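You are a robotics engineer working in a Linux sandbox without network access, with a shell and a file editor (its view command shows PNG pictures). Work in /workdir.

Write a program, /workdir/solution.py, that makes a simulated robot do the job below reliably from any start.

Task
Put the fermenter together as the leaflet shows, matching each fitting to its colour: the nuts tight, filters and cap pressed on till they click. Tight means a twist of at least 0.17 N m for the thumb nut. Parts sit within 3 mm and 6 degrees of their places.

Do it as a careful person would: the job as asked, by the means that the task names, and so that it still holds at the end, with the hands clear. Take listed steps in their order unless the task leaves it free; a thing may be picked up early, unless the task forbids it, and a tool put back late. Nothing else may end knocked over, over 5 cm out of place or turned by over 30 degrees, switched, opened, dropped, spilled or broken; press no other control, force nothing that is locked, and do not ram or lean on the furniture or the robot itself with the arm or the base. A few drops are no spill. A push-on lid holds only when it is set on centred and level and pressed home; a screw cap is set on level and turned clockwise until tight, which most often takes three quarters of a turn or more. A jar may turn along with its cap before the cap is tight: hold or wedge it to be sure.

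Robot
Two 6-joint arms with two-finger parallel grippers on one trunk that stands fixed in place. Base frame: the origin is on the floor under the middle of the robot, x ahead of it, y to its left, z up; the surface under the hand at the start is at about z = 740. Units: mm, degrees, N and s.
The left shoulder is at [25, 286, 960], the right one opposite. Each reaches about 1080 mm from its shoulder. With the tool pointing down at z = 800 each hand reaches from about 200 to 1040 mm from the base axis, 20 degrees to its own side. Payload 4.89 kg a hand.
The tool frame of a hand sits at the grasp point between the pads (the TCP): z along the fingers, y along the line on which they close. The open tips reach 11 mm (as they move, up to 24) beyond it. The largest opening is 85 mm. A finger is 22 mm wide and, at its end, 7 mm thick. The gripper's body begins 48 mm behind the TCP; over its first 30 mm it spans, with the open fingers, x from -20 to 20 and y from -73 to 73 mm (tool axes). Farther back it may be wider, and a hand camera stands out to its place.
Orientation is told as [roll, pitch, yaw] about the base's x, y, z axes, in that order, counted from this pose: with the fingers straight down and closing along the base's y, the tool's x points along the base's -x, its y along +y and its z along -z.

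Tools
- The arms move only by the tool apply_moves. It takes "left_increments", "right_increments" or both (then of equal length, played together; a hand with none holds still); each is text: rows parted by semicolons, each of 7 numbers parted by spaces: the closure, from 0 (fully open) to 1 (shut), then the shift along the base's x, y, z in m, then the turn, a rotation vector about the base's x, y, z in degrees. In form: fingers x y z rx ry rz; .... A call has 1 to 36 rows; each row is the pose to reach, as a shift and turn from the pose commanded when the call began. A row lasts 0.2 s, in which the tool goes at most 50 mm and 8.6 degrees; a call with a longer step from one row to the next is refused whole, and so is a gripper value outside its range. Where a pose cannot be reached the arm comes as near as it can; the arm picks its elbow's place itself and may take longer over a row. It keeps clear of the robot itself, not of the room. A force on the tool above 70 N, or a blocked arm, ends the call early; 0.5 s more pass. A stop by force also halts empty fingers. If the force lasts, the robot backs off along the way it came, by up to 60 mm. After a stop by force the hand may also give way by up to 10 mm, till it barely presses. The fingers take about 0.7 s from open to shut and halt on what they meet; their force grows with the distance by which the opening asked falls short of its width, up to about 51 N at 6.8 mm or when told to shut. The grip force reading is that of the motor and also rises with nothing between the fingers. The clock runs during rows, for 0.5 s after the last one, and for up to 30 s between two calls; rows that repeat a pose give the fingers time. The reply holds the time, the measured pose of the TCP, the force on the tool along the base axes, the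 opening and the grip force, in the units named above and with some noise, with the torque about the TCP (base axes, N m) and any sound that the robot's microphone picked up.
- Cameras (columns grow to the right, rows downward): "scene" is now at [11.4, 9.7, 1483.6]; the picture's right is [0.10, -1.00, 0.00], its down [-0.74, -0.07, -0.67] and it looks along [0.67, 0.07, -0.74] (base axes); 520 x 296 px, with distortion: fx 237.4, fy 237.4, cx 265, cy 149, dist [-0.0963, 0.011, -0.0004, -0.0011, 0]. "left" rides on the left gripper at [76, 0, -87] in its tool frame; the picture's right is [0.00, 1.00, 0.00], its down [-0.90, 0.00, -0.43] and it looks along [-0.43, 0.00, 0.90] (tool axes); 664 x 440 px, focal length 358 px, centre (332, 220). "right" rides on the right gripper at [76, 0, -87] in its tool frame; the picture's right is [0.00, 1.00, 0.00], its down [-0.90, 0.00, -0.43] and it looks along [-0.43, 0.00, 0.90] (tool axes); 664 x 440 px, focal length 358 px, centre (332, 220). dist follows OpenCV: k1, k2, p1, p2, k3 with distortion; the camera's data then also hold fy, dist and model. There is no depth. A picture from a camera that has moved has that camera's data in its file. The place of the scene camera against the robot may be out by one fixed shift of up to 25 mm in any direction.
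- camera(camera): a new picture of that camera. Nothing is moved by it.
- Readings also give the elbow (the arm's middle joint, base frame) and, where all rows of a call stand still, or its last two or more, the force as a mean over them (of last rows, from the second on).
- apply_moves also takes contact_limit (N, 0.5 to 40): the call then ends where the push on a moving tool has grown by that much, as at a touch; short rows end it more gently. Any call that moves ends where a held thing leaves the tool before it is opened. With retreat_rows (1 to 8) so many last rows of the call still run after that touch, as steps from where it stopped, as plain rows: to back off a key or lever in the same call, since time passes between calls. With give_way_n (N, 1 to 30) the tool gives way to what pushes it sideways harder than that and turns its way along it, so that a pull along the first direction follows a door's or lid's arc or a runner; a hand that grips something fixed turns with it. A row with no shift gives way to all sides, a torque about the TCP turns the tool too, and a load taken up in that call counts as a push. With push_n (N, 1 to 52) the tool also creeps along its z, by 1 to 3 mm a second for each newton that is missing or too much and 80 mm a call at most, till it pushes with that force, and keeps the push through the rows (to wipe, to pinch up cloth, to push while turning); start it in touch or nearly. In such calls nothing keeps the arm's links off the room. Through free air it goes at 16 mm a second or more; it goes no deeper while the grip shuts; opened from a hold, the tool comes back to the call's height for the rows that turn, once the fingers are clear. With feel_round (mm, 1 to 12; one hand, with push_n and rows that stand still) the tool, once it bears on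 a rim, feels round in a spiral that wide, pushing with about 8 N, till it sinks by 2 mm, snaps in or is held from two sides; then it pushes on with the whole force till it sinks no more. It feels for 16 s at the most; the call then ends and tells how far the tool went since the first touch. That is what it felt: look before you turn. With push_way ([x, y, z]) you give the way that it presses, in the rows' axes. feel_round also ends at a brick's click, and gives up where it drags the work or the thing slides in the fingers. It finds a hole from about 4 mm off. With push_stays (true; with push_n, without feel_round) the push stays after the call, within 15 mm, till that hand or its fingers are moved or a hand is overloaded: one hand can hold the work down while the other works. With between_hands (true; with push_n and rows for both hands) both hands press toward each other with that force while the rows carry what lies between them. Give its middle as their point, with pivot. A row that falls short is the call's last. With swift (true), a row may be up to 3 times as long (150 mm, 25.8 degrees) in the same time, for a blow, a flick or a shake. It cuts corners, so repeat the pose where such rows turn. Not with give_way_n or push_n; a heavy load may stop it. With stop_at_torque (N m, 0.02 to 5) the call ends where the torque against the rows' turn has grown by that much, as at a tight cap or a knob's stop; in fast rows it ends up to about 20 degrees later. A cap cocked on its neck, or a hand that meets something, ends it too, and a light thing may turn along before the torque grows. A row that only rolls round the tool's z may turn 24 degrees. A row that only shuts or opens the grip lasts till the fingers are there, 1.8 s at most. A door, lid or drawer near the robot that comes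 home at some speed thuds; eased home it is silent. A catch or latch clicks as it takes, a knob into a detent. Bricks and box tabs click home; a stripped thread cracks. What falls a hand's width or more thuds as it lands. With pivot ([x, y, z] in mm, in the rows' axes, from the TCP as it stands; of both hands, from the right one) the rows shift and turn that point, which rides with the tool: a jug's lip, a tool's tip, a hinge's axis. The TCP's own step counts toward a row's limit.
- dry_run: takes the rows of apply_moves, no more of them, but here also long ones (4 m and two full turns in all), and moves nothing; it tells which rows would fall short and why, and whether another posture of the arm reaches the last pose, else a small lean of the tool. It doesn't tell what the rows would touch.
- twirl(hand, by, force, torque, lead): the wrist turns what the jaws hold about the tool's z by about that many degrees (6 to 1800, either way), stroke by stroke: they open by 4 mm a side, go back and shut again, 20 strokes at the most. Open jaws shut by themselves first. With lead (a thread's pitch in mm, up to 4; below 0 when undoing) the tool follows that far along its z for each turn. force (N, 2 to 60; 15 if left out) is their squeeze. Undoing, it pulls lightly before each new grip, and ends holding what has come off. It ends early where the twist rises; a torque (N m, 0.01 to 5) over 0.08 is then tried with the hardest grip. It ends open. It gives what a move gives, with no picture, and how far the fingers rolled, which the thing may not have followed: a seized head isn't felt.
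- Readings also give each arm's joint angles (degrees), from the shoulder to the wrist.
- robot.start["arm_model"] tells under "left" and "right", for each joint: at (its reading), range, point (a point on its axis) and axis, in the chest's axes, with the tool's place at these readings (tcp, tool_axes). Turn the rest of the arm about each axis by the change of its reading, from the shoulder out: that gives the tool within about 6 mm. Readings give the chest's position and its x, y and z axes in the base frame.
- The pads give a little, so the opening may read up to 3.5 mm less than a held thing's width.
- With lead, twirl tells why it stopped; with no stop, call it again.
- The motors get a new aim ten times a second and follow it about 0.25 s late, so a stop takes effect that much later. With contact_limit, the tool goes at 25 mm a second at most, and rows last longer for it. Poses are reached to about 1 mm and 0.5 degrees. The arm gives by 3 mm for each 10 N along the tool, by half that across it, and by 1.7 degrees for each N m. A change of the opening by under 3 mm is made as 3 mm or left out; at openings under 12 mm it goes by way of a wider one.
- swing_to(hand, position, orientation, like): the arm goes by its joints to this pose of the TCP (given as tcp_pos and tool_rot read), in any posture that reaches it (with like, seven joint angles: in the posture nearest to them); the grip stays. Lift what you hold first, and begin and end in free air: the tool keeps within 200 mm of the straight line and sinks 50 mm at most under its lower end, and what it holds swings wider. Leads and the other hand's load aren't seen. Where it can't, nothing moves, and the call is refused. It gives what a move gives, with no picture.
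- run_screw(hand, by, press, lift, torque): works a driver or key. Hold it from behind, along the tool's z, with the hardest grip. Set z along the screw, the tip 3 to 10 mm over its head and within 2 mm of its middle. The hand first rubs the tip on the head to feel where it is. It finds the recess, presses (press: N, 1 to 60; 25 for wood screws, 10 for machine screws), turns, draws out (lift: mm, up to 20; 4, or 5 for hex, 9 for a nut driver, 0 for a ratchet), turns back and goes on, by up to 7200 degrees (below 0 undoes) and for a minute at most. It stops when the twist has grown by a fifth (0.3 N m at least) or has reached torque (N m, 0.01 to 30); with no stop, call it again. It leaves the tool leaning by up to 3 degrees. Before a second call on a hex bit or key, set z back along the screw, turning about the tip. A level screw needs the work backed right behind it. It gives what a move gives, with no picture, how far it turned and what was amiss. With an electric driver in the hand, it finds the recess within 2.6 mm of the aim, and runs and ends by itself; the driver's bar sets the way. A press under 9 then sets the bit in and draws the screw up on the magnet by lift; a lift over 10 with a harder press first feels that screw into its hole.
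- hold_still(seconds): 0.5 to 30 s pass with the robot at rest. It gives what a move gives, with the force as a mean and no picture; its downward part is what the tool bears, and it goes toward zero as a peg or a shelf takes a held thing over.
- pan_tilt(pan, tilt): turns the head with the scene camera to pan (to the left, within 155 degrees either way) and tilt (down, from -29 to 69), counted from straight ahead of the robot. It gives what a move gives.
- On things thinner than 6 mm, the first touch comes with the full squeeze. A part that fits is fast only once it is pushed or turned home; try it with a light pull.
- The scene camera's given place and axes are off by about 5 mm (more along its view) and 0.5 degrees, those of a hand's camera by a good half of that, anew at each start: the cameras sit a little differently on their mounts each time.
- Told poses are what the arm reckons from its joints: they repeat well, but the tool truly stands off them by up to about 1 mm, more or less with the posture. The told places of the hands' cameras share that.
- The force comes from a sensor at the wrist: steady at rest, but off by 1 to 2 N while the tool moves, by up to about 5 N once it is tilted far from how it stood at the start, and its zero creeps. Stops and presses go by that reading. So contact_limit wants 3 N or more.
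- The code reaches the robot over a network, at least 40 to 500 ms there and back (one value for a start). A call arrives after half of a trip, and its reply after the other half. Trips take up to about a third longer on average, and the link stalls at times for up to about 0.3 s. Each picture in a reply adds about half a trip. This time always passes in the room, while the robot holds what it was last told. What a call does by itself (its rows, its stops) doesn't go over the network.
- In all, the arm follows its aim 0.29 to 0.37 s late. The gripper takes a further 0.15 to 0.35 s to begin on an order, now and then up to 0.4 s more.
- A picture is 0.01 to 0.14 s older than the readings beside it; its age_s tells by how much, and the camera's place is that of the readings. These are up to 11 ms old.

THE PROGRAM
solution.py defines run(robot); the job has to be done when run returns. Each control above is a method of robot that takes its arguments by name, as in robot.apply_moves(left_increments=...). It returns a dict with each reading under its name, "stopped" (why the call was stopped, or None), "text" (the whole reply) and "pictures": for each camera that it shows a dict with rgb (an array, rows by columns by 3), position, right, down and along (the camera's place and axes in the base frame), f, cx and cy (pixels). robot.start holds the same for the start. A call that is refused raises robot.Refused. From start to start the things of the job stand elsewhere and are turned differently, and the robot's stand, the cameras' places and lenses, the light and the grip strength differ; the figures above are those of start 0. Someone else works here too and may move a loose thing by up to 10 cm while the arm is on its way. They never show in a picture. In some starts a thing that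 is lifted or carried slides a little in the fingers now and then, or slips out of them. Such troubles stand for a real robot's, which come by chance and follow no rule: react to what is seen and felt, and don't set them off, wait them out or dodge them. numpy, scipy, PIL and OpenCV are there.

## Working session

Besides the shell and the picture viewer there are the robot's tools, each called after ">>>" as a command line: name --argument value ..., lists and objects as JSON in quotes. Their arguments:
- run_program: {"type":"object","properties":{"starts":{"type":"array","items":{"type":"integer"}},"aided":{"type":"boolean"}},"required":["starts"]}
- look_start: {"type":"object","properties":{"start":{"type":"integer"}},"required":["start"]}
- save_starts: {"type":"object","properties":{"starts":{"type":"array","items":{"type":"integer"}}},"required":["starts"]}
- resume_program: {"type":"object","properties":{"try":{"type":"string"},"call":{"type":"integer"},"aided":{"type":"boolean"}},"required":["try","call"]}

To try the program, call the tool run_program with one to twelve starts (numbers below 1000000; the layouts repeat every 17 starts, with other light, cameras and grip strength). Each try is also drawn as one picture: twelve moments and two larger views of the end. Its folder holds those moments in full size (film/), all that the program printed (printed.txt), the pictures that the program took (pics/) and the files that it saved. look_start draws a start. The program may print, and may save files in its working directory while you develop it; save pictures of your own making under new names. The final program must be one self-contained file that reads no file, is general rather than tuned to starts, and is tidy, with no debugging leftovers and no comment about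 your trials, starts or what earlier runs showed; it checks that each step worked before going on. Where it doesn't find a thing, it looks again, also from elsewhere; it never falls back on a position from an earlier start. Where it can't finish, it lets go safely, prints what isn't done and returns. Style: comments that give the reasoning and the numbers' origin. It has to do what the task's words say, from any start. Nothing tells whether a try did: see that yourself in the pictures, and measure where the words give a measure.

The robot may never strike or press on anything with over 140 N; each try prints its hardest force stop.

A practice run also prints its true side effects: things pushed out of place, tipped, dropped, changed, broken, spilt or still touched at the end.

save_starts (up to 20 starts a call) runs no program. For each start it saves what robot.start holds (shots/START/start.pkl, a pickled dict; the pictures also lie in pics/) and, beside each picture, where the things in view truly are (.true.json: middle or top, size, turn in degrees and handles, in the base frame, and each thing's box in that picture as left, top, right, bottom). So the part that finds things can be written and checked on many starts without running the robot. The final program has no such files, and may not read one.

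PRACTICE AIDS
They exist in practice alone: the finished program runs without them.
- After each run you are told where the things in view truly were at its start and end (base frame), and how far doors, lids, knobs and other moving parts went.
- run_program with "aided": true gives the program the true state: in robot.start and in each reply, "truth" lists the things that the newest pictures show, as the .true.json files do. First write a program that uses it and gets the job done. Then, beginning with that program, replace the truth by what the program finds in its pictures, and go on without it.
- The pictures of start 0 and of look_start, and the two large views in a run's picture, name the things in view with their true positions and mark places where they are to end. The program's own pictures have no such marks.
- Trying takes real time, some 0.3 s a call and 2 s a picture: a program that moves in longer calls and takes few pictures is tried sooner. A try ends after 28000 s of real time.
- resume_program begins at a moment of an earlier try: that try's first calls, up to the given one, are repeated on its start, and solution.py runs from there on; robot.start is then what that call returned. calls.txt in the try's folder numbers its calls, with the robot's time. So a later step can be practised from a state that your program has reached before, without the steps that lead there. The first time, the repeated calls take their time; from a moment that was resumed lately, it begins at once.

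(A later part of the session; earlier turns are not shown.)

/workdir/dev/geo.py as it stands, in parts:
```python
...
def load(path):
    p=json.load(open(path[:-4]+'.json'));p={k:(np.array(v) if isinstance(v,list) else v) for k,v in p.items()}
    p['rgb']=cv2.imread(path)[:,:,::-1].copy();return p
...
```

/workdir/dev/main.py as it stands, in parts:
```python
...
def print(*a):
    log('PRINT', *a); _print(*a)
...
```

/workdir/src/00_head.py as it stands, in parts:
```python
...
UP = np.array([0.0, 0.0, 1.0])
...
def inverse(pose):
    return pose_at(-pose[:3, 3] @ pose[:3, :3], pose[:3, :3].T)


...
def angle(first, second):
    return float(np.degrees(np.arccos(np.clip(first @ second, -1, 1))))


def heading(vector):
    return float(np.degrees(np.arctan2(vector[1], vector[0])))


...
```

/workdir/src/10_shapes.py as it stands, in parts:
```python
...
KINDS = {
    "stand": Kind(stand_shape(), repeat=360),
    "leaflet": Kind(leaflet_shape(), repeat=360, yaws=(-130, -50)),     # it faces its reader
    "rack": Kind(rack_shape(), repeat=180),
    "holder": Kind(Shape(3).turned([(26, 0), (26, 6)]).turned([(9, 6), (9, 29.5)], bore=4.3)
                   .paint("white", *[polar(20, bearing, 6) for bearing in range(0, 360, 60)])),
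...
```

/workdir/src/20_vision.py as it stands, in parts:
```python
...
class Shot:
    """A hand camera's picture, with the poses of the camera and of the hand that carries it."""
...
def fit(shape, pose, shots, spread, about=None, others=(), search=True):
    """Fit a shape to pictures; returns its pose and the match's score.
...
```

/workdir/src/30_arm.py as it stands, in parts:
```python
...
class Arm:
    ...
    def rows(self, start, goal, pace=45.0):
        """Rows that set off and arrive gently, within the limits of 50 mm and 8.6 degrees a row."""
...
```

```bash
cd /workdir && ls runs runs/010_start1 | head -60; cut -c1-220 runs/010_start1/log.txt | grep -v "stroke\|nut height" | head -230
```

```text
runs:
002_start1
003_start0
004_start0
005_start0
007_start11
007_start14
007_start3
007_start7
008_start1
009_start1
009_start12
010_start1
010_start12
010_start5

runs/010_start1:
calls.txt
film
film.png
fits.pkl
log.txt
o0035_001_stirrer.jpg
o0035_002_stand.jpg
o0035_003_holder.jpg
o0035_004_motor.jpg
o0035_005_nut.jpg
o0035_006_nut.jpg
o0035_007_nut.jpg
o0035_008_nut.jpg
o0035_009_exhaust_filter.jpg
o0035_010_air_pipe.jpg
o0035_011_oxygen_probe.jpg
o0038_012_vessel.jpg
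o0041_013_vessel.jpg
o0049_014_held_vessel.jpg
o0049_015_stand.jpg
o0056_016_vessel.jpg
o0059_017_cage.jpg
o0062_018_cage.jpg
o0071_019_held_cage.jpg
o0071_020_vessel.jpg
o0080_021_cage.jpg
o0083_022_stirrer.jpg
o0086_023_stirrer.jpg
o0094_024_held_stirrer.jpg
o0094_025_cage.jpg
o0102_026_stirrer.jpg
o0106_027_gasket.jpg
o0109_028_gasket.jpg
o0116_029_held_gasket.jpg
o0116_030_vessel.jpg
o0123_031_gasket.jpg
o0127_032_head_plate.jpg
o0130_033_head_plate.jpg
o0141_034_held_head_plate.jpg
o0141_035_stand.jpg
o0148_036_head_plate.jpg
o0151_037_nut.jpg
o0154_038_nut.jpg
[4 7s] calibrated left 0.92 [ 4.5  1.4 -3.9]
[6 9s] calibrated right 0.92 [-3.1 -1.6 -0.4]
[31 45s] table 745.59 0.83
[31 45s] sighted leaflet 0.87 [907.5 -46.2 791.6]
[31 45s] sighted stand 0.82 [725.1  47.2 825.4]
[31 45s] sighted head plate 0.79 [712.4 457.9 761.5]
[31 45s] sighted gasket 0.89 [581.1 276.8 750.5]
[31 45s] sighted vessel 0.86 [750.9 214.2 795.3]
[31 45s] sighted cage 0.70 [929.3 314.9 790.8]
[31 45s] sighted holder 0.87 [605.7 -79.9 760.2]
[31 45s] sighted stirrer 0.52 [509.8 152.6 763.2]
[35 82s]   refit stirrer 0.62 [-0.5  1.   0.4] [-0.2  0.4 -1.1]
[35 82s] sighted motor 0.71 [ 461.3 -446.4  788.4]
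[35 82s] sighted nut 0.90 [ 608.9 -252.   754.4]
[35 82s] sighted nut 0.89 [ 461.6 -147.4  754.4]
[35 82s] sighted nut 0.84 [ 532.3 -130.6  754.4]
[35 82s] sighted nut 0.82 [549.  -22.8 754.4]
[35 82s] sighted exhaust cooler 0.75 [736.3 -94.7 890.5]
[35 82s] sighted air filter 0.64 [556.9  35.1 756.6]
[35 82s] sighted exhaust filter 0.63 [ 454.5 -259.7  756.5]
[35 82s] sighted acidity probe 0.85 [ 735.4 -137.9  884.1]
[35 82s] sighted air pipe 0.68 [ 726.4 -314.6  879.1]
[35 82s] sighted oxygen probe 0.71 [ 728.8 -270.5  884.2]
[35 82s] sighted sampling pipe 0.83 [ 732.5 -182.4  879. ]
[35 82s] sighted temperature probe 0.73 [ 730.3 -226.2  881. ]
[35 82s] sighted cap 0.76 [ 815.4 -192.3  754.5]
[35 82s] missing []
[35 82s]   refit leaflet 0.86 [-0.3 -0.   0.3] [0.  0.  0.1]
[35 82s]   refit stand 0.73 [-0.3  0.1  0.1] [ 0.  0. -0.]
[35 82s]   refit head plate 0.75 [-0.  -0.1  0.1] [0. 0. 0.]
[35 82s]   refit gasket 0.84 [ 0.5 -0.3 -0. ] [0. 0. 0.]
[35 82s]   refit vessel 0.73 [0.4 0.  0.3] [0. 0. 0.]
[35 82s]   refit cage 0.69 [ 0.1  0.2 -0.1] [ 0.   0.  -0.4]
[35 82s]   refit holder 0.77 [-0.3 -0.2  0.1] [0. 0. 0.]
[35 82s]   refit stirrer 0.52 [ 0.2  0.1 -0.3] [ 0.1 -0.2  0.4]
[35 82s]   refit motor 0.71 [-0.   0.1 -0.2] [0. 0. 0.]
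[35 82s]   refit nut 0.84 [ 0.1  0.3 -0.2] [0. 0. 0.]
[35 82s]   refit nut 0.83 [ 0.2 -0.6 -0.5] [0. 0. 0.]
[35 82s]   refit nut 0.80 [ 0.3 -0.4 -0.5] [0. 0. 0.]
[35 82s]   refit nut 0.74 [-0.4 -0.2 -0.1] [0. 0. 0.]
[35 82s]   refit exhaust cooler 0.78 [0.  0.  0.4] [0. 0. 0.]
[35 82s]   refit air filter 0.59 [ 0.8 -0.  -0.1] [0.4 0.2 0.4]
[35 82s]   refit exhaust filter 0.60 [ 0.1 -0.5 -0.4] [-0.1 -0.   0.1]
[35 82s]   refit acidity probe 0.64 [-0.5 -0.4  0.3] [0. 0. 0.]
[35 82s]   refit air pipe 0.67 [-0.3  0.  -0.3] [0. 0. 0.]
[35 82s]   refit oxygen probe 0.63 [-0.6 -0.  -0.2] [0. 0. 0.]
[35 82s]   refit sampling pipe 0.74 [ 0.2 -0.1 -0. ] [0. 0. 0.]
[35 82s]   refit temperature probe 0.67 [ 0.2 -0.2 -0.2] [0. 0. 0.]
[35 82s]   refit cap 0.74 [-0.2  0.1 -0.2] [0. 0. 0.]
[35 82s] === step 0 vessel real 117
[35 82s] plan vessel [751.3 214.2 795.6] left cost 0.3 open 19.2 | yaw -0 lean 0 slack 200 | yaw -1 lean 0 slack 165 [724.8  47.3 763.5]
[38 93s]   refit vessel 0.63 [-0.2 -0.1  0.2] [0. 0. 0.]
[41 96s]   refit vessel 0.59 [ 0.9 -0.1 -0.4] [0. 0. 0.]
[45 102s]   gripped 7.00 8.20 [ 0.3 -0.3  1. ]
[49 108s]   hold 0.65 0.65 [0.1 0.1 0.7] [-2.  -0.   0.1] 7.40 [-0.1  0.2 -2.9]
[49 108s]   refit stand 0.49 [-0.7  0.2 -0.2] [0. 0. 0.]
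[51 116s]   lowered [ 0.5 -0.1 -0. ] [-0.3 -0.7  1.8]
[56 123s]   refit vessel 0.68 [-2.2  1.4  0.4] [0.7 1.  0. ]
[56 123s]   seated [-0.9 -1.4  0.4] 1.00
[56 123s] === step 1 cage real 150
[56 123s] plan cage [929.5 315.1 790.7] left cost 2.4 open 22 | yaw -34 lean 0 slack 38 | yaw -31 lean 0 slack 151 [722.9  48.6 768.8]
[59 128s]   refit cage 0.74 [ 0.3 -0.1 -0.1] [ 0.   0.  -2.6]
[62 131s]   refit cage 0.74 [ 0.2  0.1 -0.3] [ 0.   0.  -1.1]
[67 138s]   gripped 15.60 15 [-0.  -0.   1.1]
[71 145s]   hold 0.71 0.72 [0.6 0.  0.5] [ 0.3 -0.1 -0.2] 15.60 [ 0.5  0.3 -1.3]
[71 145s]   refit vessel 0.46 [-1.4  0.7 -0.4] [0. 0. 0.]
[75 153s]   lowered [ 1.3 -0.3  0.8] [-0.5 -0.1  2.5]
[80 160s]   refit cage 0.49 [-0.7 -1.2  0.1] [-0.9  0.7 -1.6]
[80 160s]   seated [ 0.5 -1.2  1. ] 0.96
[80 160s] === step 2 stirrer real 186
[80 160s] plan stirrer [509.8 153.1 763.2] left cost 5.1 open 19 | yaw 24 lean -60 slack 173 | yaw -12 lean 30 slack 266 [722.   48.2 791.3]
[83 167s]   refit stirrer 0.66 [-0.9 -0.2  0.5] [-0.1  0.2 -0.5]
[86 170s]   refit stirrer 0.66 [0.3 0.2 0.2] [ 0.  -0.   0.1]
[90 177s]   gripped 8.20 8 [ 0.2 -2.1 -0.8]
[94 185s]   hold 0.69 0.67 [0.2 0.1 0.3] [ 0.3 -0.3  0.6] 8.20 [-0.2 -0.1 -0.5]
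[94 185s]   refit cage 0.53 [0.8 0.9 0. ] [ 0.   0.  -0.9]
[97 190s]   lowered [ 0.4 -0.   0.1] [0.3 0.  2. ]
[102 198s]   refit stirrer 0.61 [-0.4  0.3  0.6] [0.6 1.2 0. ]
[102 198s]   seated [ 0.5 -0.2  0.7] 0.99
[102 198s] === step 3 gasket real 218
[102 198s] plan gasket [581.6 276.4 750.5] right cost 1.0 open 25.2 | yaw 40 lean 0 slack 58 | yaw 49 lean 0 slack 75 [721.5  49.4 856.4]
[106 211s]   refit gasket 0.83 [ 1.  -0.  -0.4] [0. 0. 0.]
[109 214s]   refit gasket 0.74 [-0.1  0.1 -0.1] [0. 0. 0.]
[112 219s]   gripped 12.50 14.20 [ 0.3 -0.3 -0.6]
[116 226s]   hold 0.68 0.68 [0.  0.7 0.6] [-0.4  0.2 -0. ] 12.50 [ 1.2 -1.3 -0.5]
[116 226s]   refit vessel 0.64 [ 2.1 -1.5  0.6] [0. 0. 0.]
[118 229s]   lowered [ 0.3 -0.3  0.3] [-0.7  0.   1.3]
[123 236s]   refit gasket 0.90 [ 0.3  0.  -0.8] [ 0.3 -1.3  0. ]
[123 236s]   seated [ 0.6 -0.  -0.3] 1.55
[123 236s] === step 4 head plate real 247
[123 236s] plan head plate [712.4 457.8 761.6] left cost 1.0 open 37 | yaw 103 lean 0 slack 265 | yaw -101 lean 0 slack 132 [724.1  47.5 867.4]
[127 247s]   refit head plate 0.89 [ 0.3 -0.3  0. ] [ 0.   0.  -0.1]
[130 250s]   refit head plate 0.85 [0.  0.5 0.3] [0. 0. 0.]
[136 259s]   gripped 26.10 26 [-0.2 -0.5  0.6]
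[141 270s]   hold 0.73 0.73 [0.1 0.  1.2] [ 0.1 -0.5  0.2] 26.10 [-0.4  0.4 -2.9]
[141 270s]   refit stand 0.61 [ 0.2 -0.3  0.1] [ 0.  0. -0.]
[143 274s]   lowered [-0.1  0.2  0. ] [-0.1  0.7  1.2]
[148 282s]   refit head plate 0.86 [-0.6  0.   0.8] [-0.1  0.2 -0.1]
[148 282s]   seated [-0.3 -0.8  0.8] 0.12
[148 282s] === step 5 nut real 296
[148 282s] plan nut [ 609.  -251.7  754.1] left cost 1.0 open 35 | yaw -40 lean 0 slack 50 | yaw -21 lean 0 slack 76 [753.1 -18.1 874.2]
[151 289s]   refit nut 0.79 [-0.  -0.6 -0.6] [0. 0. 0.]
[154 293s]   refit nut 0.88 [ 0.4 -0.  -0.6] [0. 0. 0.]
[160 301s]   gripped 23.00 24 [ 0.1  0.1 -0. ]
[164 308s]   hold 0.79 0.83 [-1.1 -0.1  1. ] [ 0.1  0.8 -0. ] 23.00 [ 0.3 -0.3 -0.3]
[164 308s]   refit head plate 0.81 [ 0.6 -0.1 -0.3] [ 0.  0. -0.]
[169 314s]   lowered [-0.2 -0.4 11.2] [ 0.7 -0.6  0. ]
[170 319s] feel [ 2.  -1.1  2.9] [ 1.2 -2.4  4.1] ['the left tool went since the first touch: [1.4, -0.7, -7.5]', 'stopped in row 3 (left hand): it sank and bears again, or is held from two sides; the commanded pose is n
[231 415s]   refit nut 0.89 [ 1.4 -1.9 -0.4] [ 0.4  1.  -0. ]
[231 415s]   seated [ 1.1  1.9 -2.6] 0.51
[231 415s] === step 6 nut real 508
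[231 415s] plan nut [ 461.8 -148.1  753.8] left cost 1.0 open 35 | yaw -20 lean 0 slack 224 | yaw -21 lean 0 slack 200 [674.   99.1 873.9]
[234 421s]   refit nut 0.85 [ 0.2 -0.2 -0.7] [0. 0. 0.]
[237 424s]   refit nut 0.87 [ 0.7 -0.4 -0.8] [0. 0. 0.]
[243 432s]   gripped 23.00 24 [ 0.4 -0.1  0.5]
[247 438s]   hold 0.81 0.84 [-0.6 -0.1  0.7] [ 0.2  1.2 -0. ] 23.00 [ 0.1 -0.4 -0.3]
[247 438s]   refit head plate 0.77 [ 0.  -0.1 -0.2] [0. 0. 0.]
[251 443s]   lowered [ 1.  -0.3  9.8] [ 0.1 -0.9  0.8]
[252 462s] feel [ 1.8 -0.7  2.7] [ 0.7 -0.4  4.7] ['the left tool went since the first touch: [0.1, 0.0, -0.6]']
[333 591s]   refit nut 0.93 [-0.  -3.2  0.9] [0.6 0.9 0. ]
[333 591s]   seated [ 0.2  2.  -4.8] 0.27
[333 591s] === step 7 nut real 878
[333 591s] plan nut [ 532.6 -131.   753.9] left cost 1.0 open 35 | yaw -20 lean 0 slack 193 | yaw -21 lean 0 slack 110 [775.8  97.6 873.7]
[336 596s]   refit nut 0.84 [ 0.2 -0.4 -0.7] [0. 0. 0.]
[339 600s]   refit nut 0.91 [ 0.4  0.1 -0.7] [0. 0. 0.]
[344 607s]   gripped 23.00 24 [-0.6 -0.1  0.6]
[348 613s]   hold 0.85 0.87 [-1.  -0.1  0.8] [0.  1.2 0. ] 23.00 [-0.2 -0.5  0.1]
[348 613s]   refit head plate 0.82 [1.1 0.  0.1] [ 0.   0.  -0.1]
[353 619s]   lowered [ 0.7 -0.5  6.6] [ 0.   0.7 -0.4]
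[424 731s]   refit nut 0.73 [ 0.7 -1.  -2.1] [0.5 0.8 0. ]
[424 731s]   seated [-0.1 -0.8  1.8] 0.45
[424 731s] === step 8 nut real 1126
[424 731s] plan nut [548.7 -23.  754.3] right cost 1.1 open 35 | yaw 50 lean 0 slack 291 | yaw 29 lean 0 slack 152 [659.6  18.  873.8]
[428 742s]   refit nut 0.79 [-0.3  0.5 -0.6] [0. 0. 0.]
[431 745s]   refit nut 0.84 [ 0.5  0.1 -0.8] [0. 0. 0.]
[436 753s]   gripped 24.20 24 [-0.6 -0.7 -0.5]
[440 758s]   hold 0.82 0.84 [-0.5  0.   0.9] [-0.1  1.5  0. ] 24.20 [-0.2 -0.9 -1.6]
[440 758s]   refit head plate 0.71 [-1.3 -0.3  0.8] [ 0.   0.  -0.5]
[445 764s]   lowered [1.4 0.3 2.1] [3.2 0.2 1.8]
[546 920s] torques [ 0.   0.  -0.2  0.1 -0.1  0.1 -0.2  0.  -0.2  0.  -0.1 -0.1 -0.2  0.  -0.2] [3.4 1.4 0.5]
[566 946s] torques [ 0.1 -0.1 -0.2  0.  -0.3 -0.1 -0.1 -0.3 -0.2 -0.1 -0.1 -0.1 -0.1 -0.1  0. ] [3.8 1.1 0.4]
[576 961s] torques [-0.1  0.1  0.2  1.5  3.7] [-0.3  0.9  2.1]
[580 965s] plate 122.44 0.13
[590 981s] torques [1.1 1.4 2.  3.8] [-3.2 -0.2  0.4]
[594 985s] plate 122.53 0.15
[615 1013s] torques [ 0.  -0.2 -0.1  0.   0.   0.  -0.3 -0.2  0.1  0.  -0.1  0.  -0.2  0.  -0.3] [0.1 3.  0.9]
[625 1027s] torques [ 0.  -0.2 -0.3  2.4  3.7] [-1.7  0.2  0.7]
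[629 1031s] plate 122.42 0.08
[641 1054s] torques [0.2 0.3 1.2 1.9 3.8] [ 0.9 -1.8  0.6]
[645 1058s] plate 122.11 0.54
[655 1078s] torques [2.5 3.3] [2.7 1.  1.2]
[659 1082s] plate 122.82 0.35
[669 1097s] torques [2.9 2.7 2.6 0.7 3.2] [-0.9  0.5  1.3]
[673 1100s] plate 122.38 0.18
[681 1114s] torques [1.8 3.2] [-1.7  0.1  1. ]
[685 1117s] plate 122.43 0.07
[694 1137s] torques [3.4] [ 0.6 -2.4  0.2]
[698 1141s] plate 121.86 0.25
[704 1152s]   refit nut 0.84 [ 1.  -0.  -2.6] [ 0.3 -0.3  0. ]
[704 1152s]   seated [-0.2  1.  -2.6] 0.44
[704 1152s] === step 9 temperature probe real 1944
[704 1152s] plan temperature probe [ 730.5 -226.4  880.8] right cost 1.0 open 29 | yaw 50 lean 0 slack 197 | yaw 79 lean 0 slack 103 [717.2  13.8 884.6]
[707 1156s]   refit temperature probe 0.68 [-0.   0.7 -0.4] [0. 0. 0.]
[710 1160s]   refit temperature probe 0.67 [ 0.1  0.3 -0.4] [0. 0. 0.]
[714 1166s]   gripped 17.60 18 [ 0.7 -1.3 -0.6]
[718 1173s]   hold 0.61 0.66 [ 0.2  0.  -0. ] [ 0.  0. -0.] 17.60 [ 0.8 -2.1 -1.1]
[718 1173s]   refit head plate 0.83 [ 0.5  0.5 -0.2] [0.  0.  0.4]
[721 1181s]   lowered [ 0.2  0.7 -2.5] [-0.4  0.1  2.1]
[726 1190s]   refit temperature probe 0.72 [ 1.3 -0.7  0.1] [ 0.4 -0.6  0. ]
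[726 1190s]   seated [-0.1  1.4 -2.4] 0.54
[726 1190s] === step 10 oxygen probe real 1975
[726 1190s] plan oxygen probe [ 728.2 -270.5  884. ] right cost 1.1 open 29 | yaw 60 lean 0 slack 208 | yaw -11 lean 0 slack 109 [692.3  36.5 884.4]
[729 1194s]   refit oxygen probe 0.70 [-0.2  1.1 -0.4] [0. 0. 0.]
[732 1198s]   refit oxygen probe 0.71 [ 0.   0.  -0.3] [0. 0. 0.]
[738 1206s]   gripped 17.90 18 [ 1.  -1.9  1. ]
[742 1214s]   hold 0.66 0.66 [0.6 0.  0.3] [ 0.1  0.4 -0. ] 17.90 [ 0.5 -1.7 -0.4]
[742 1214s]   refit head plate 0.79 [ 0.1 -0.5  0. ] [ 0.  0. -0.]
[747 1224s]   lowered [ 0.8 -0.3 -2.7] [0.1 1.  2.5]
[752 1232s]   refit oxygen probe 0.70 [ 1.1  1.2 -1. ] [ 0.3 -1.1  0. ]
[752 1232s]   seated [-1.6  1.7 -3.7] 1.43
[752 1232s] === step 11 acidity probe real 2015
[752 1232s] plan acidity probe [ 734.9 -138.4  884.4] right cost 1.2 open 29 | yaw 80 lean 0 slack 163 | yaw 109 lean 0 slack 84 [698.9  69.4 884.5]
[755 1236s]   refit acidity probe 0.72 [-1.   0.6 -0.4] [0. 0. 0.]
[758 1240s]   refit acidity probe 0.70 [ 0.4  0.3 -0.4] [0. 0. 0.]
[763 1248s]   gripped 17.60 18 [ 0.5 -2.5  0.4]
[767 1254s]   hold 0.66 0.67 [0.4 0.1 0.5] [-0.6 -0.1 -0. ] 17.60 [ 0.6 -2.3 -0. ]
[767 1254s]   refit head plate 0.81 [-0.7  0.9 -0.2] [ 0.  0. -0.]
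[770 1262s]   lowered [ 0.5  0.1 -1.7] [ 0.3 -0.7  1.2]
[775 1271s]   refit acidity probe 0.74 [ 1.7  0.  -0.8] [ 0.5 -0.2 -0. ]
[775 1271s]   seated [-0.5  2.4 -2.5] 0.66
[775 1271s] === step 12 sampling pipe real 2052
[775 1271s] plan sampling pipe [ 732.6 -182.4  879. ] right cost 1.9 open 29 | yaw 10 lean 0 slack 183 | yaw 49 lean 0 slack 56 [730.4  81.3 884.3]
[778 1276s]   refit sampling pipe 0.73 [ 0.4 -0.1 -0.4] [0. 0. 0.]
[781 1280s]   refit sampling pipe 0.70 [ 0.2  0.  -0.6] [0. 0. 0.]
[786 1287s]   gripped 17.60 18 [ 0.6 -1.6  0.2]
[790 1294s]   hold 0.73 0.72 [0.3 0.  0.6] [-0.  -0.5 -0. ] 17.60 [ 0.4 -2.3 -0.2]
[790 1294s]   refit head plate 0.86 [ 0.9  0.  -0.3] [0. 0. 0.]
[793 1302s]   lowered [ 0.4  0.5 -2.2] [ 0.  -0.1  1.2]
[798 1309s]   refit sampling pipe 0.74 [ 1.  -0.3 -0.8] [ 0.3 -0.9  0. ]
[798 1309s]   seated [-0.6  1.5 -3. ] 1.30
[798 1309s] === step 13 exhaust cooler real 2084
[798 1309s] plan exhaust cooler [736.3 -94.7 890.9] left cost 0.7 open 31 | yaw -30 lean 0 slack 44 | yaw -31 lean 0 slack 100 [756.9  59.  884. ]
[802 1321s]   refit exhaust cooler 0.64 [-0.3  0.5 -0.2] [0. 0. 0.]
[805 1324s]   refit exhaust cooler 0.68 [ 0.5 -0.1 -0.3] [0. 0. 0.]
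[811 1332s]   gripped 19.90 20 [-0.6  0.   0.8]
[815 1338s]   hold 0.52 0.56 [ 0.7 -0.   0.5] [-0.3 -2.  -0. ] 19.90 [ 0.   0.  -0.1]
[815 1338s]   refit head plate 0.78 [ 0.3 -0.2 -0.1] [0.  0.  0.1]
[817 1342s]   lowered [-0.  -0.3 -0.2] [0.4 0.1 2.6]
[822 1349s]   refit exhaust cooler 0.63 [-2.4  1.   0.2] [0.8 1.6 0. ]
[822 1349s]   seated [ 0.1 -2.7 -0. ] 1.98
[822 1349s] === step 14 air pipe real 2116
[822 1349s] plan air pipe [ 726.1 -314.5  878.8] right cost 4.1 open 25 | yaw -0 lean 0 slack 220 | yaw 49 lean 0 slack 69 [750.7  25.5 883.9]
[826 1359s]   refit air pipe 0.73 [ 0.3  0.2 -0.5] [0. 0. 0.]
[829 1363s]   refit air pipe 0.73 [ 0.3 -0.3 -0.6] [0. 0. 0.]
[834 1370s]   gripped 17.90 18 [ 1.6 -2.5  0.7]
[838 1377s]   hold 0.69 0.68 [0.2 0.  0.3] [-0.4 -0.5 -0. ] 17.90 [ 0.1 -2.  -0.1]
[838 1377s]   refit head plate 0.81 [-0.2  0.   0.1] [ 0.   0.  -0.1]
[843 1387s]   lowered [ 0.3  0.2 -2.2] [ 0.  -0.4  2.5]
[848 1395s]   refit air pipe 0.82 [ 0.9 -0.1 -0.6] [ 0.6 -0.8 -0. ]
[848 1395s]   seated [-0.3  1.1 -2.8] 0.88
[848 1395s] === step 15 cap real 2151
[848 1395s] plan cap [ 815.1 -192.2  754.3] right cost 1.9 open 27 | yaw 130 lean 0 slack 129 | yaw -21 lean 0 slack 48 [732.8  81.6 910.9]
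[851 1401s]   refit cap 0.83 [-2.   0.5  0. ] [0. 0. 0.]
[854 1405s]   refit cap 0.84 [ 0.1 -0.4 -0. ] [0. 0. 0.]
[857 1410s]   gripped 15.60 16 [ 0.3 -2.3  0.1]
[862 1421s]   hold 0.75 0.76 [0.3 0.  0.3] [-0.1 -0.7 -0. ] 15.60 [ 0.8 -2.8  0.3]
[862 1421s]   refit sampling pipe 0.71 [-0.6 -1.4 -0.1] [0. 0. 0.]
[864 1424s]   lowered [-0.3  0.1  3.1] [-0.2  0.7  1.9]
[865 1426s] press 12 [-0.3  0.2  3.1] [ 1.  -1.6  1.6] ["stopped in row 6 (right hand): the force on the tool changed by as much as was asked; the commanded pose now lies on the row's line, as far along as the tool got"]
[866 1428s] press 20 [-0.5  0.1  2. ] [ 1.2 -2.4  1.6] ['heard: snap', "stopped in row 8 (right hand): the force on the tool changed by as much as was asked; the commanded pose now lies on the row's line, as far along as
```

```bash
cd /workdir && for s in 1 12 5; do echo "--- $s"; sed -n '/=== step 15/,$p' runs/010_start$s/log.txt | grep -v "refit\|gripped" | cut -c1-130; done
```

```text
--- 1
[848 1395s] === step 15 cap real 2151
[848 1395s] plan cap [ 815.1 -192.2  754.3] right cost 1.9 open 27 | yaw 130 lean 0 slack 129 | yaw -21 lean 0 slack 48 [732.8  81
[862 1421s]   hold 0.75 0.76 [0.3 0.  0.3] [-0.1 -0.7 -0. ] 15.60 [ 0.8 -2.8  0.3]
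[864 1424s]   lowered [-0.3  0.1  3.1] [-0.2  0.7  1.9]
[865 1426s] press 12 [-0.3  0.2  3.1] [ 1.  -1.6  1.6] ["stopped in row 6 (right hand): the force on the tool changed by as much a
[866 1428s] press 20 [-0.5  0.1  2. ] [ 1.2 -2.4  1.6] ['heard: snap', "stopped in row 8 (right hand): the force on the tool chang
[867 1431s] press 30 [-0.1  0.2 -3. ] [-0.9 -2.8  0.9] ["stopped in row 12 (right hand): the force on the tool changed by as much 
[868 1434s] press 40 [-0.1  0.2 -3.5] [ 0.4 -2.6  2.9] ["stopped in row 12 (right hand): the force on the tool changed by as much 
[873 1442s]   seated [ 1.6  0.6 -1.8] 0.60
[873 1442s] === step 16 exhaust filter real 2228
[873 1442s] plan exhaust filter [ 454.7 -260.1  756.1] right cost 5.6 open 33 | yaw 97 lean 30 slack 514 | yaw -71 lean -60 slack 
[888 1468s]   hold 0.50 0.62 [ 6.3 -0.2 -6.8] [0.1 1.8 0.1] 21.80 [-1.8 -5.4 -0.9]
[890 1471s]   lowered [-0.1 -0.  13.4] [ 0.   0.1 -0.7]
[891 1473s] press 12 [ 0.5 -0.5  7.8] [-1.6 -4.9  0.4] ["stopped in row 8 (right hand): the force on the tool changed by as much a
[892 1475s] press 20 [ 0.  -0.4  6.5] [-1.5 -3.3 -1.1] ['heard: snap', "stopped in row 7 (right hand): the force on the tool chang
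[893 1478s] press 30 [ 0.6 -1.1  6.2] [-2.5 -4.8  2.3] ["stopped in row 9 (right hand): the force on the tool changed by as much a
[894 1481s] press 40 [ 1.  -1.2 -1.8] [-4.7 -7.2 34.1] [] []
[899 1491s]   seated [ 0.   1.2 -1.2] 0.96
[899 1491s] === step 17 air filter real 2297
[899 1491s] plan air filter [557.6  35.  756.7] left cost 5.6 open 33 | yaw -58 lean 30 slack 408 | yaw -131 lean -60 slack 129 [7
[907 1510s] sighted air filter 0.45 [619.3  90.7 756.5]
[910 1514s] PRINT Setback: the air filter no longer lay where it had been seen.
[910 1514s] plan air filter [619.   90.1 756.3] left cost 6.1 open 33 | yaw -60 lean 30 slack 381 | yaw -131 lean -60 slack 129 [7
[927 1545s]   hold 0.62 0.58 [0.5 0.2 0.4] [-0.   0.1 -0. ] 21.80 [-0.9  0.3 -0.9]
[932 1551s]   lowered [0.6 0.3 0.7] [0.5 0.9 0. ]
[933 1553s] press 12 [ 0.4 -0.   0.6] [-0.4  1.2  0.6] ["stopped in row 6 (left hand): the force on the tool changed by as much as
[934 1555s] press 20 [ 0.4 -0.3  0.4] [-0.2  1.6  0.8] ["stopped in row 8 (left hand): the force on the tool changed by as much as
[935 1557s] press 30 [ 0.2 -0.3 -0.4] [-0.7  1.6  1.7] ["stopped in row 10 (left hand): the force on the tool changed by as much a
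[936 1561s] press 40 [ 0.1 -0.6 -5.7] [-2.4  5.1 36. ] [] []
[941 1571s]   seated [ 0.6 -1.2 -3.5] 1.61
[941 1571s] === step 18 motor real 2391
[941 1571s] plan motor [ 461.3 -446.3  788.1] right cost 1.1 open 45 | yaw -20 lean 0 slack 508 | yaw -1 lean 0 slack 64 [724.8  4
[956 1596s]   hold 0.84 0.83 [ 1.   0.  -0.9] [-0.2  0.7  0. ] 33.50 [-0.4 -3.9 -2.1]
[961 1606s]   lowered [ 0.4  0.3 -3.1] [ 0.5  0.1 -0.1]
[966 1614s]   seated [-0.8  0.9 -2.7] 0.37
[966 1614s] END
--- 12
[970 1470s] === step 15 cap real 2402
[970 1470s] plan cap [625.2 -60.  746. ] left cost 0.9 open 27 | yaw -50 lean 0 slack 178 | yaw 2 lean 0 slack 289 [616.8 225.2 90
[985 1497s]   hold 0.71 0.72 [-0.6  0.  -0.2] [ 0.2 -0.4  0. ] 15.60 [-1.5  0.1  0.2]
[990 1503s]   lowered [-0.2 -0.1  3.2] [-0.3 -0.2  1.7]
[991 1504s] press 12 [ 0.1 -0.2  3.2] [-2.2  0.6  2.7] ["stopped in row 5 (left hand): the force on the tool changed by as much as
[992 1506s] press 20 [ 0.3 -0.   3.5] [-2.   0.5  2.7] ["stopped in row 6 (left hand): the force on the tool changed by as much as
[993 1509s] press 30 [ 0.8 -0.2 -1.9] [-2.  -0.2  2.7] ['heard: snap', "stopped in row 11 (left hand): the force on the tool chang
[994 1512s] press 40 [ 0.9 -0.2 -2.2] [-3.   0.3  4.7] ["stopped in row 11 (left hand): the force on the tool changed by as much a
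[999 1518s]   seated [-0.4 -0.4 -0.4] 0.39
[999 1518s] === step 16 exhaust filter real 2465
[999 1518s] plan exhaust filter [ 685.2 -172.   747.6] left cost 5.0 open 33 | yaw -22 lean 29 slack 164 | yaw 22 lean -60 slack 4
[1015 1541s]   hold 0.52 0.57 [ 0.1 -0.1  0.1] [-0.1 -0.2 -0.1] 22.00 [-1.   2.2  2.4]
[1018 1545s]   lowered [-0.4  0.1  1.2] [-0.1  0.2  2.2]
[1019 1547s] press 12 [-0.7  0.1  1.2] [-1.3  3.1  5.2] ["stopped in row 4 (left hand): the force on the tool changed by as much a
[1020 1548s] press 20 [-0.1  0.3  1. ] [-1.1  2.6  6.9] ["stopped in row 6 (left hand): the force on the tool changed by as much a
[1021 1551s] press 30 [ 0.   0.2 -9.9] [-1.7  2.9  4.8] ['heard: snap', "stopped in row 12 (left hand): the force on the tool chan
[1022 1554s] press 40 [  0.3   0.1 -11.7] [-2.5  3.   3. ] ["stopped in row 10 (left hand): the force on the tool changed by as mu
[1027 1562s]   seated [ 2.9 -1.4 -8.7] 2.52
[1027 1562s] === step 17 air filter real 2523
[1027 1562s] plan air filter [746.3 157.6 747.9] left cost 6.2 open 33 | yaw -18 lean -30 slack 39 | yaw 62 lean 60 slack 257 [648
[1043 1585s]   hold 0.54 0.60 [-1.4  0.   0.9] [ 0.1 -0.8 -0.1] 22.00 [-1.3 -4.   0.4]
[1048 1591s]   lowered [-0.1 -0.2  9.3] [0.  0.6 0. ]
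[1049 1593s] press 12 [ 0.2 -0.8  2.1] [-1.8 -3.8  2.1] ["stopped in row 8 (left hand): the force on the tool changed by as much a
[1050 1595s] press 20 [ 0.1 -0.8  1.1] [-3.2 -4.   0.2] ['heard: snap', "stopped in row 6 (left hand): the force on the tool chang
[1051 1597s] press 30 [ 0.3 -0.8  0.2] [-1.1 -4.1  1.4] ["stopped in row 9 (left hand): the force on the tool changed by as much a
[1052 1600s] press 40 [ 0.2 -1.1 -7.8] [-7.4 -0.8 38.4] [] []
[1057 1610s]   seated [-1.1 -1.8 -6.4] 2.12
[1057 1610s] === step 18 motor real 2594
[1057 1610s] plan motor [520.6 -50.5 780.1] left cost 0.6 open 45 | yaw -30 lean 0 slack 254 | yaw 12 lean 0 slack 265 [617.2 190.
[1073 1630s]   hold 0.83 0.82 [-0.3  0.  -0.4] [ 0.4 -0.6  0. ] 33.50 [-1.8 -0.5 -2.5]
[1078 1639s]   lowered [ 0.5 -0.1 -2.4] [0.5 0.5 0.2]
[1083 1646s]   seated [ 0.5 -0.6 -2.4] 0.56
[1083 1646s] END
--- 5
[894 1439s] === step 15 cap real 2324
[894 1439s] plan cap [ 619.2 -311.9  748.1] right cost 1.2 open 27 | yaw -30 lean 0 slack 353 | yaw -5 lean 0 slack 79 [610.  173.
[910 1463s]   hold 0.77 0.76 [0.1 0.  0.6] [ 0.2 -0.8  0. ] 15.80 [-0.6 -0.7  0.2]
[915 1470s]   lowered [-0.1  0.3 10.5] [ 0.3 -0.4 -0.6]
[916 1471s] press 12 [0.1 0.3 9.4] [-1.  -0.3 -0.4] ['heard: snap', "stopped in row 5 (right hand): the force on the tool changed 
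[917 1474s] press 20 [-0.1  0.5  2.7] [-1.4 -0.4  0.6] ["stopped in row 11 (right hand): the force on the tool changed by as much 
[918 1477s] press 30 [-0.1  0.6  0.2] [-0.7 -0.7  0.2] ["stopped in row 11 (right hand): the force on the tool changed by as much 
[919 1480s] press 40 [ 0.4  0.5 -3.7] [-5.3 -4.9 36.6] [] []
[924 1488s]   seated [ 1.7  0.4 -1.5] 0.20
[924 1488s] === step 16 exhaust filter real 2398
[924 1488s] plan exhaust filter [538.4 -96.6 750. ] right cost 5.5 open 33 | yaw 111 lean 30 slack 361 | yaw -55 lean -60 slack 88
[941 1517s]   hold 0.66 0.70 [ 0.1  0.2 -0.2] [-0.  -0.4 -0. ] 22.10 [-1.1  4.  -3.1]
[946 1523s]   lowered [-0.  -0.2  7.7] [-0.4 -0.5  0.7]
[947 1525s] press 12 [0.2 0.1 1.6] [-0.5  4.6 -1.1] ["stopped in row 8 (right hand): the force on the tool changed by as much as w
[948 1527s] press 20 [-0.   0.4  0.2] [-0.5  5.4 -1.6] ['heard: snap', "stopped in row 7 (right hand): the force on the tool chang
[949 1529s] press 30 [ 0.5  0.2 -1. ] [-0.6  5.  -2.5] ["stopped in row 9 (right hand): the force on the tool changed by as much a
[950 1532s] press 40 [ 1.1  0.  -9.8] [-2.9  3.3 32.9] [] []
[955 1543s]   seated [ 2.6  0.9 -7.1] 1.29
[955 1543s] === step 17 air filter real 2469
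[955 1543s] plan air filter [ 562.  -245.2  749.9] right cost 5.7 open 33 | yaw 88 lean -45 slack 293 | yaw 74 lean 45 slack 250 [
[971 1568s]   hold 0.54 0.65 [-2.3 -0.   5.1] [ 0.3  2.6 -0.3] 22.10 [-0.7  2.4 -0.1]
[976 1574s]   lowered [-0.2  0.1  8.8] [-0.1 -0.7 -0.7]
[977 1576s] press 12 [0.2 0.4 7.3] [-0.7  3.  -0.3] ["stopped in row 6 (right hand): the force on the tool changed by as much as w
[978 1578s] press 20 [ 0.4 -0.1  1.5] [-1.   2.5  3.3] ["stopped in row 10 (right hand): the force on the tool changed by as much 
[979 1582s] press 30 [ 0.3  0.4 -8.3] [ 0.9  6.2 29.3] ['heard: snap'] []
[980 1585s] press 40 [  0.3   0.7 -14.6] [-0.3  9.  65. ] [] []
[985 1593s]   seated [  3.3  -2.3 -11.9] 2.34
[985 1593s] === step 18 motor real 2550
[985 1593s] plan motor [ 910.3 -202.2  782. ] right cost 0.6 open 45 | yaw 10 lean 0 slack 34 | yaw 25 lean 0 slack 93 [611.7 138.
[999 1614s]   hold 0.81 0.82 [-0.2  0.  -0.5] [-0.2 -0.6 -0. ] 34.00 [-0.3 -0.4 -2.6]
[1004 1624s]   lowered [ 0.   0.1 -2.3] [0.2 1.2 0.4]
[1009 1631s]   seated [-0.7 -0.3 -2.1] 0.26
[1009 1631s] END
```

```bash
cd /workdir && cat > dev/t10.py <<'E'
from dv import *
def shots(run):
    out=[]
    for name,text,pic,cam,tool,gap,pose in pickle.load(open(f'{run}/fits.pkl','rb')):
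        out.append((name,text,pic,cam,tool,gap,pose))
    return out
def get(run,rec):
    rgb=cv2.imread(f'{run}/{rec[2]}')[:,:,::-1]
    s=Shot(dict(rgb=rgb,f=358,cx=332,cy=220),rec[3],rec[4],rec[5]);s.rgb=rgb;return s
if __name__=='__main__':
  for st in (1,12,5):
    run=f'../runs/010_start{st}';R=shots(run);plate=None;seen=set();rows=[]
    print(st,[json.load(open(f)).get('f') for f in sorted(glob.glob(run+'/pics/*.json'))[3:6]])
    go=False
    for r in R:
        if 'held_temperature' in r[0]: go=True
        if r[1].startswith('head plate'): plate=r[6]
        if not go or r[2] in seen: continue
        seen.add(r[2]);s=get(run,r)
        if np.linalg.norm(s.tool[:2,3]-plate[:2,3])>90: continue
        p,sc=fit(KINDS['head plate'].shape,plate,[s],(2,2,2,0,0,1))
        if sc>.5: rows.append((r[0],sc,p[:3,3],heading(-s.tool[:3,0]),angle(s.tool[:3,2],-UP),s.tool[2,3]-p[2,3],(inverse(s.tool)@s.camera)[0,3]))
    m=np.mean([x[2] for x in rows],0)
    for x in sorted(rows,key=lambda x:(round(x[6],1),x[3])): print(f'{x[0][:24]:24} {x[1]:.2f} {x[2]-m} yaw {x[3]:.0f} lean {x[4]:.0f} h {x[5]:.0f} mount {x[6]:.1f}')
E
cd dev && python3 t10.py
```

```text
1 [357.5, 357.5, 357.5]
o0742_064_held_oxygen_pr 0.53 [-0.09 -0.57  0.7 ] yaw -11 lean 0 h 200 mount 73.6
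o0726_061_temperature_pr 0.73 [ 0.47 -0.13 -0.38] yaw 24 lean 5 h 128 mount 73.6
o0752_066_oxygen_probe   0.67 [ 0.02 -0.47  0.26] yaw 25 lean 5 h 130 mount 73.6
o0798_076_sampling_pipe  0.51 [ 0.54 -0.04 -0.58] yaw 28 lean 5 h 126 mount 73.6
o0775_071_acidity_probe  0.54 [ 0.13 -0.13 -0.04] yaw 28 lean 5 h 132 mount 73.6
o0790_074_held_sampling_ 0.58 [ 0.15  0.52 -0.28] yaw 49 lean 0 h 179 mount 73.6
o0718_059_held_temperatu 0.59 [-0.26  0.24  0.21] yaw 78 lean 0 h 191 mount 73.6
o0767_069_held_acidity_p 0.71 [-0.95  0.58  0.1 ] yaw 109 lean 0 h 201 mount 73.6
12 [357.5, 357.5, 357.5]
o0865_067_held_oxygen_pr 0.55 [-0.16 -0.33  0.37] yaw 2 lean 0 h 200 mount 77.3
o0849_064_temperature_pr 0.71 [ 0.09  0.05 -0.27] yaw 37 lean 5 h 127 mount 77.3
o0873_069_oxygen_probe   0.70 [-0.26 -0.22  0.31] yaw 39 lean 5 h 130 mount 77.3
o0923_079_sampling_pipe  0.51 [ 0.12 -0.01 -0.49] yaw 40 lean 5 h 125 mount 77.3
o0899_074_acidity_probe  0.54 [ 0.02 -0.14  0.21] yaw 41 lean 5 h 130 mount 77.3
o0915_077_held_sampling_ 0.52 [ 0.22  0.14 -0.17] yaw 63 lean 0 h 178 mount 77.3
o0842_062_held_temperatu 0.58 [ 0.1   0.18 -0.1 ] yaw 92 lean 0 h 189 mount 77.3
o0889_072_held_acidity_p 0.69 [-0.14  0.32  0.15] yaw 122 lean 0 h 200 mount 77.3
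5 [357.5, 357.5, 357.5]
o0783_062_held_oxygen_pr 0.54 [ 0.66 -0.3   0.84] yaw 5 lean 0 h 200 mount 76.9
o0769_059_temperature_pr 0.75 [ 0.89 -0.25  0.01] yaw 34 lean 5 h 126 mount 76.9
o0793_064_oxygen_probe   0.65 [0.44 0.   0.47] yaw 35 lean 5 h 129 mount 76.9
o0843_074_sampling_pipe  0.51 [0.71 0.05 0.01] yaw 37 lean 6 h 123 mount 76.9
o0835_072_held_sampling_ 0.57 [ 0.62 -0.12  0.26] yaw 65 lean 0 h 178 mount 76.9
o0760_057_held_temperatu 0.58 [ 0.16 -0.13  0.13] yaw 95 lean 0 h 191 mount 76.9
o0808_067_held_acidity_p 0.59 [-1.23  0.17 -0.68] yaw -55 lean 0 h 202 mount 78.8
o0860_077_held_exhaust_c 0.53 [-0.81  0.3  -0.65] yaw -15 lean 0 h 145 mount 78.8
o0818_069_acidity_probe  0.61 [-1.43  0.28 -0.39] yaw -14 lean 5 h 129 mount 78.8
```

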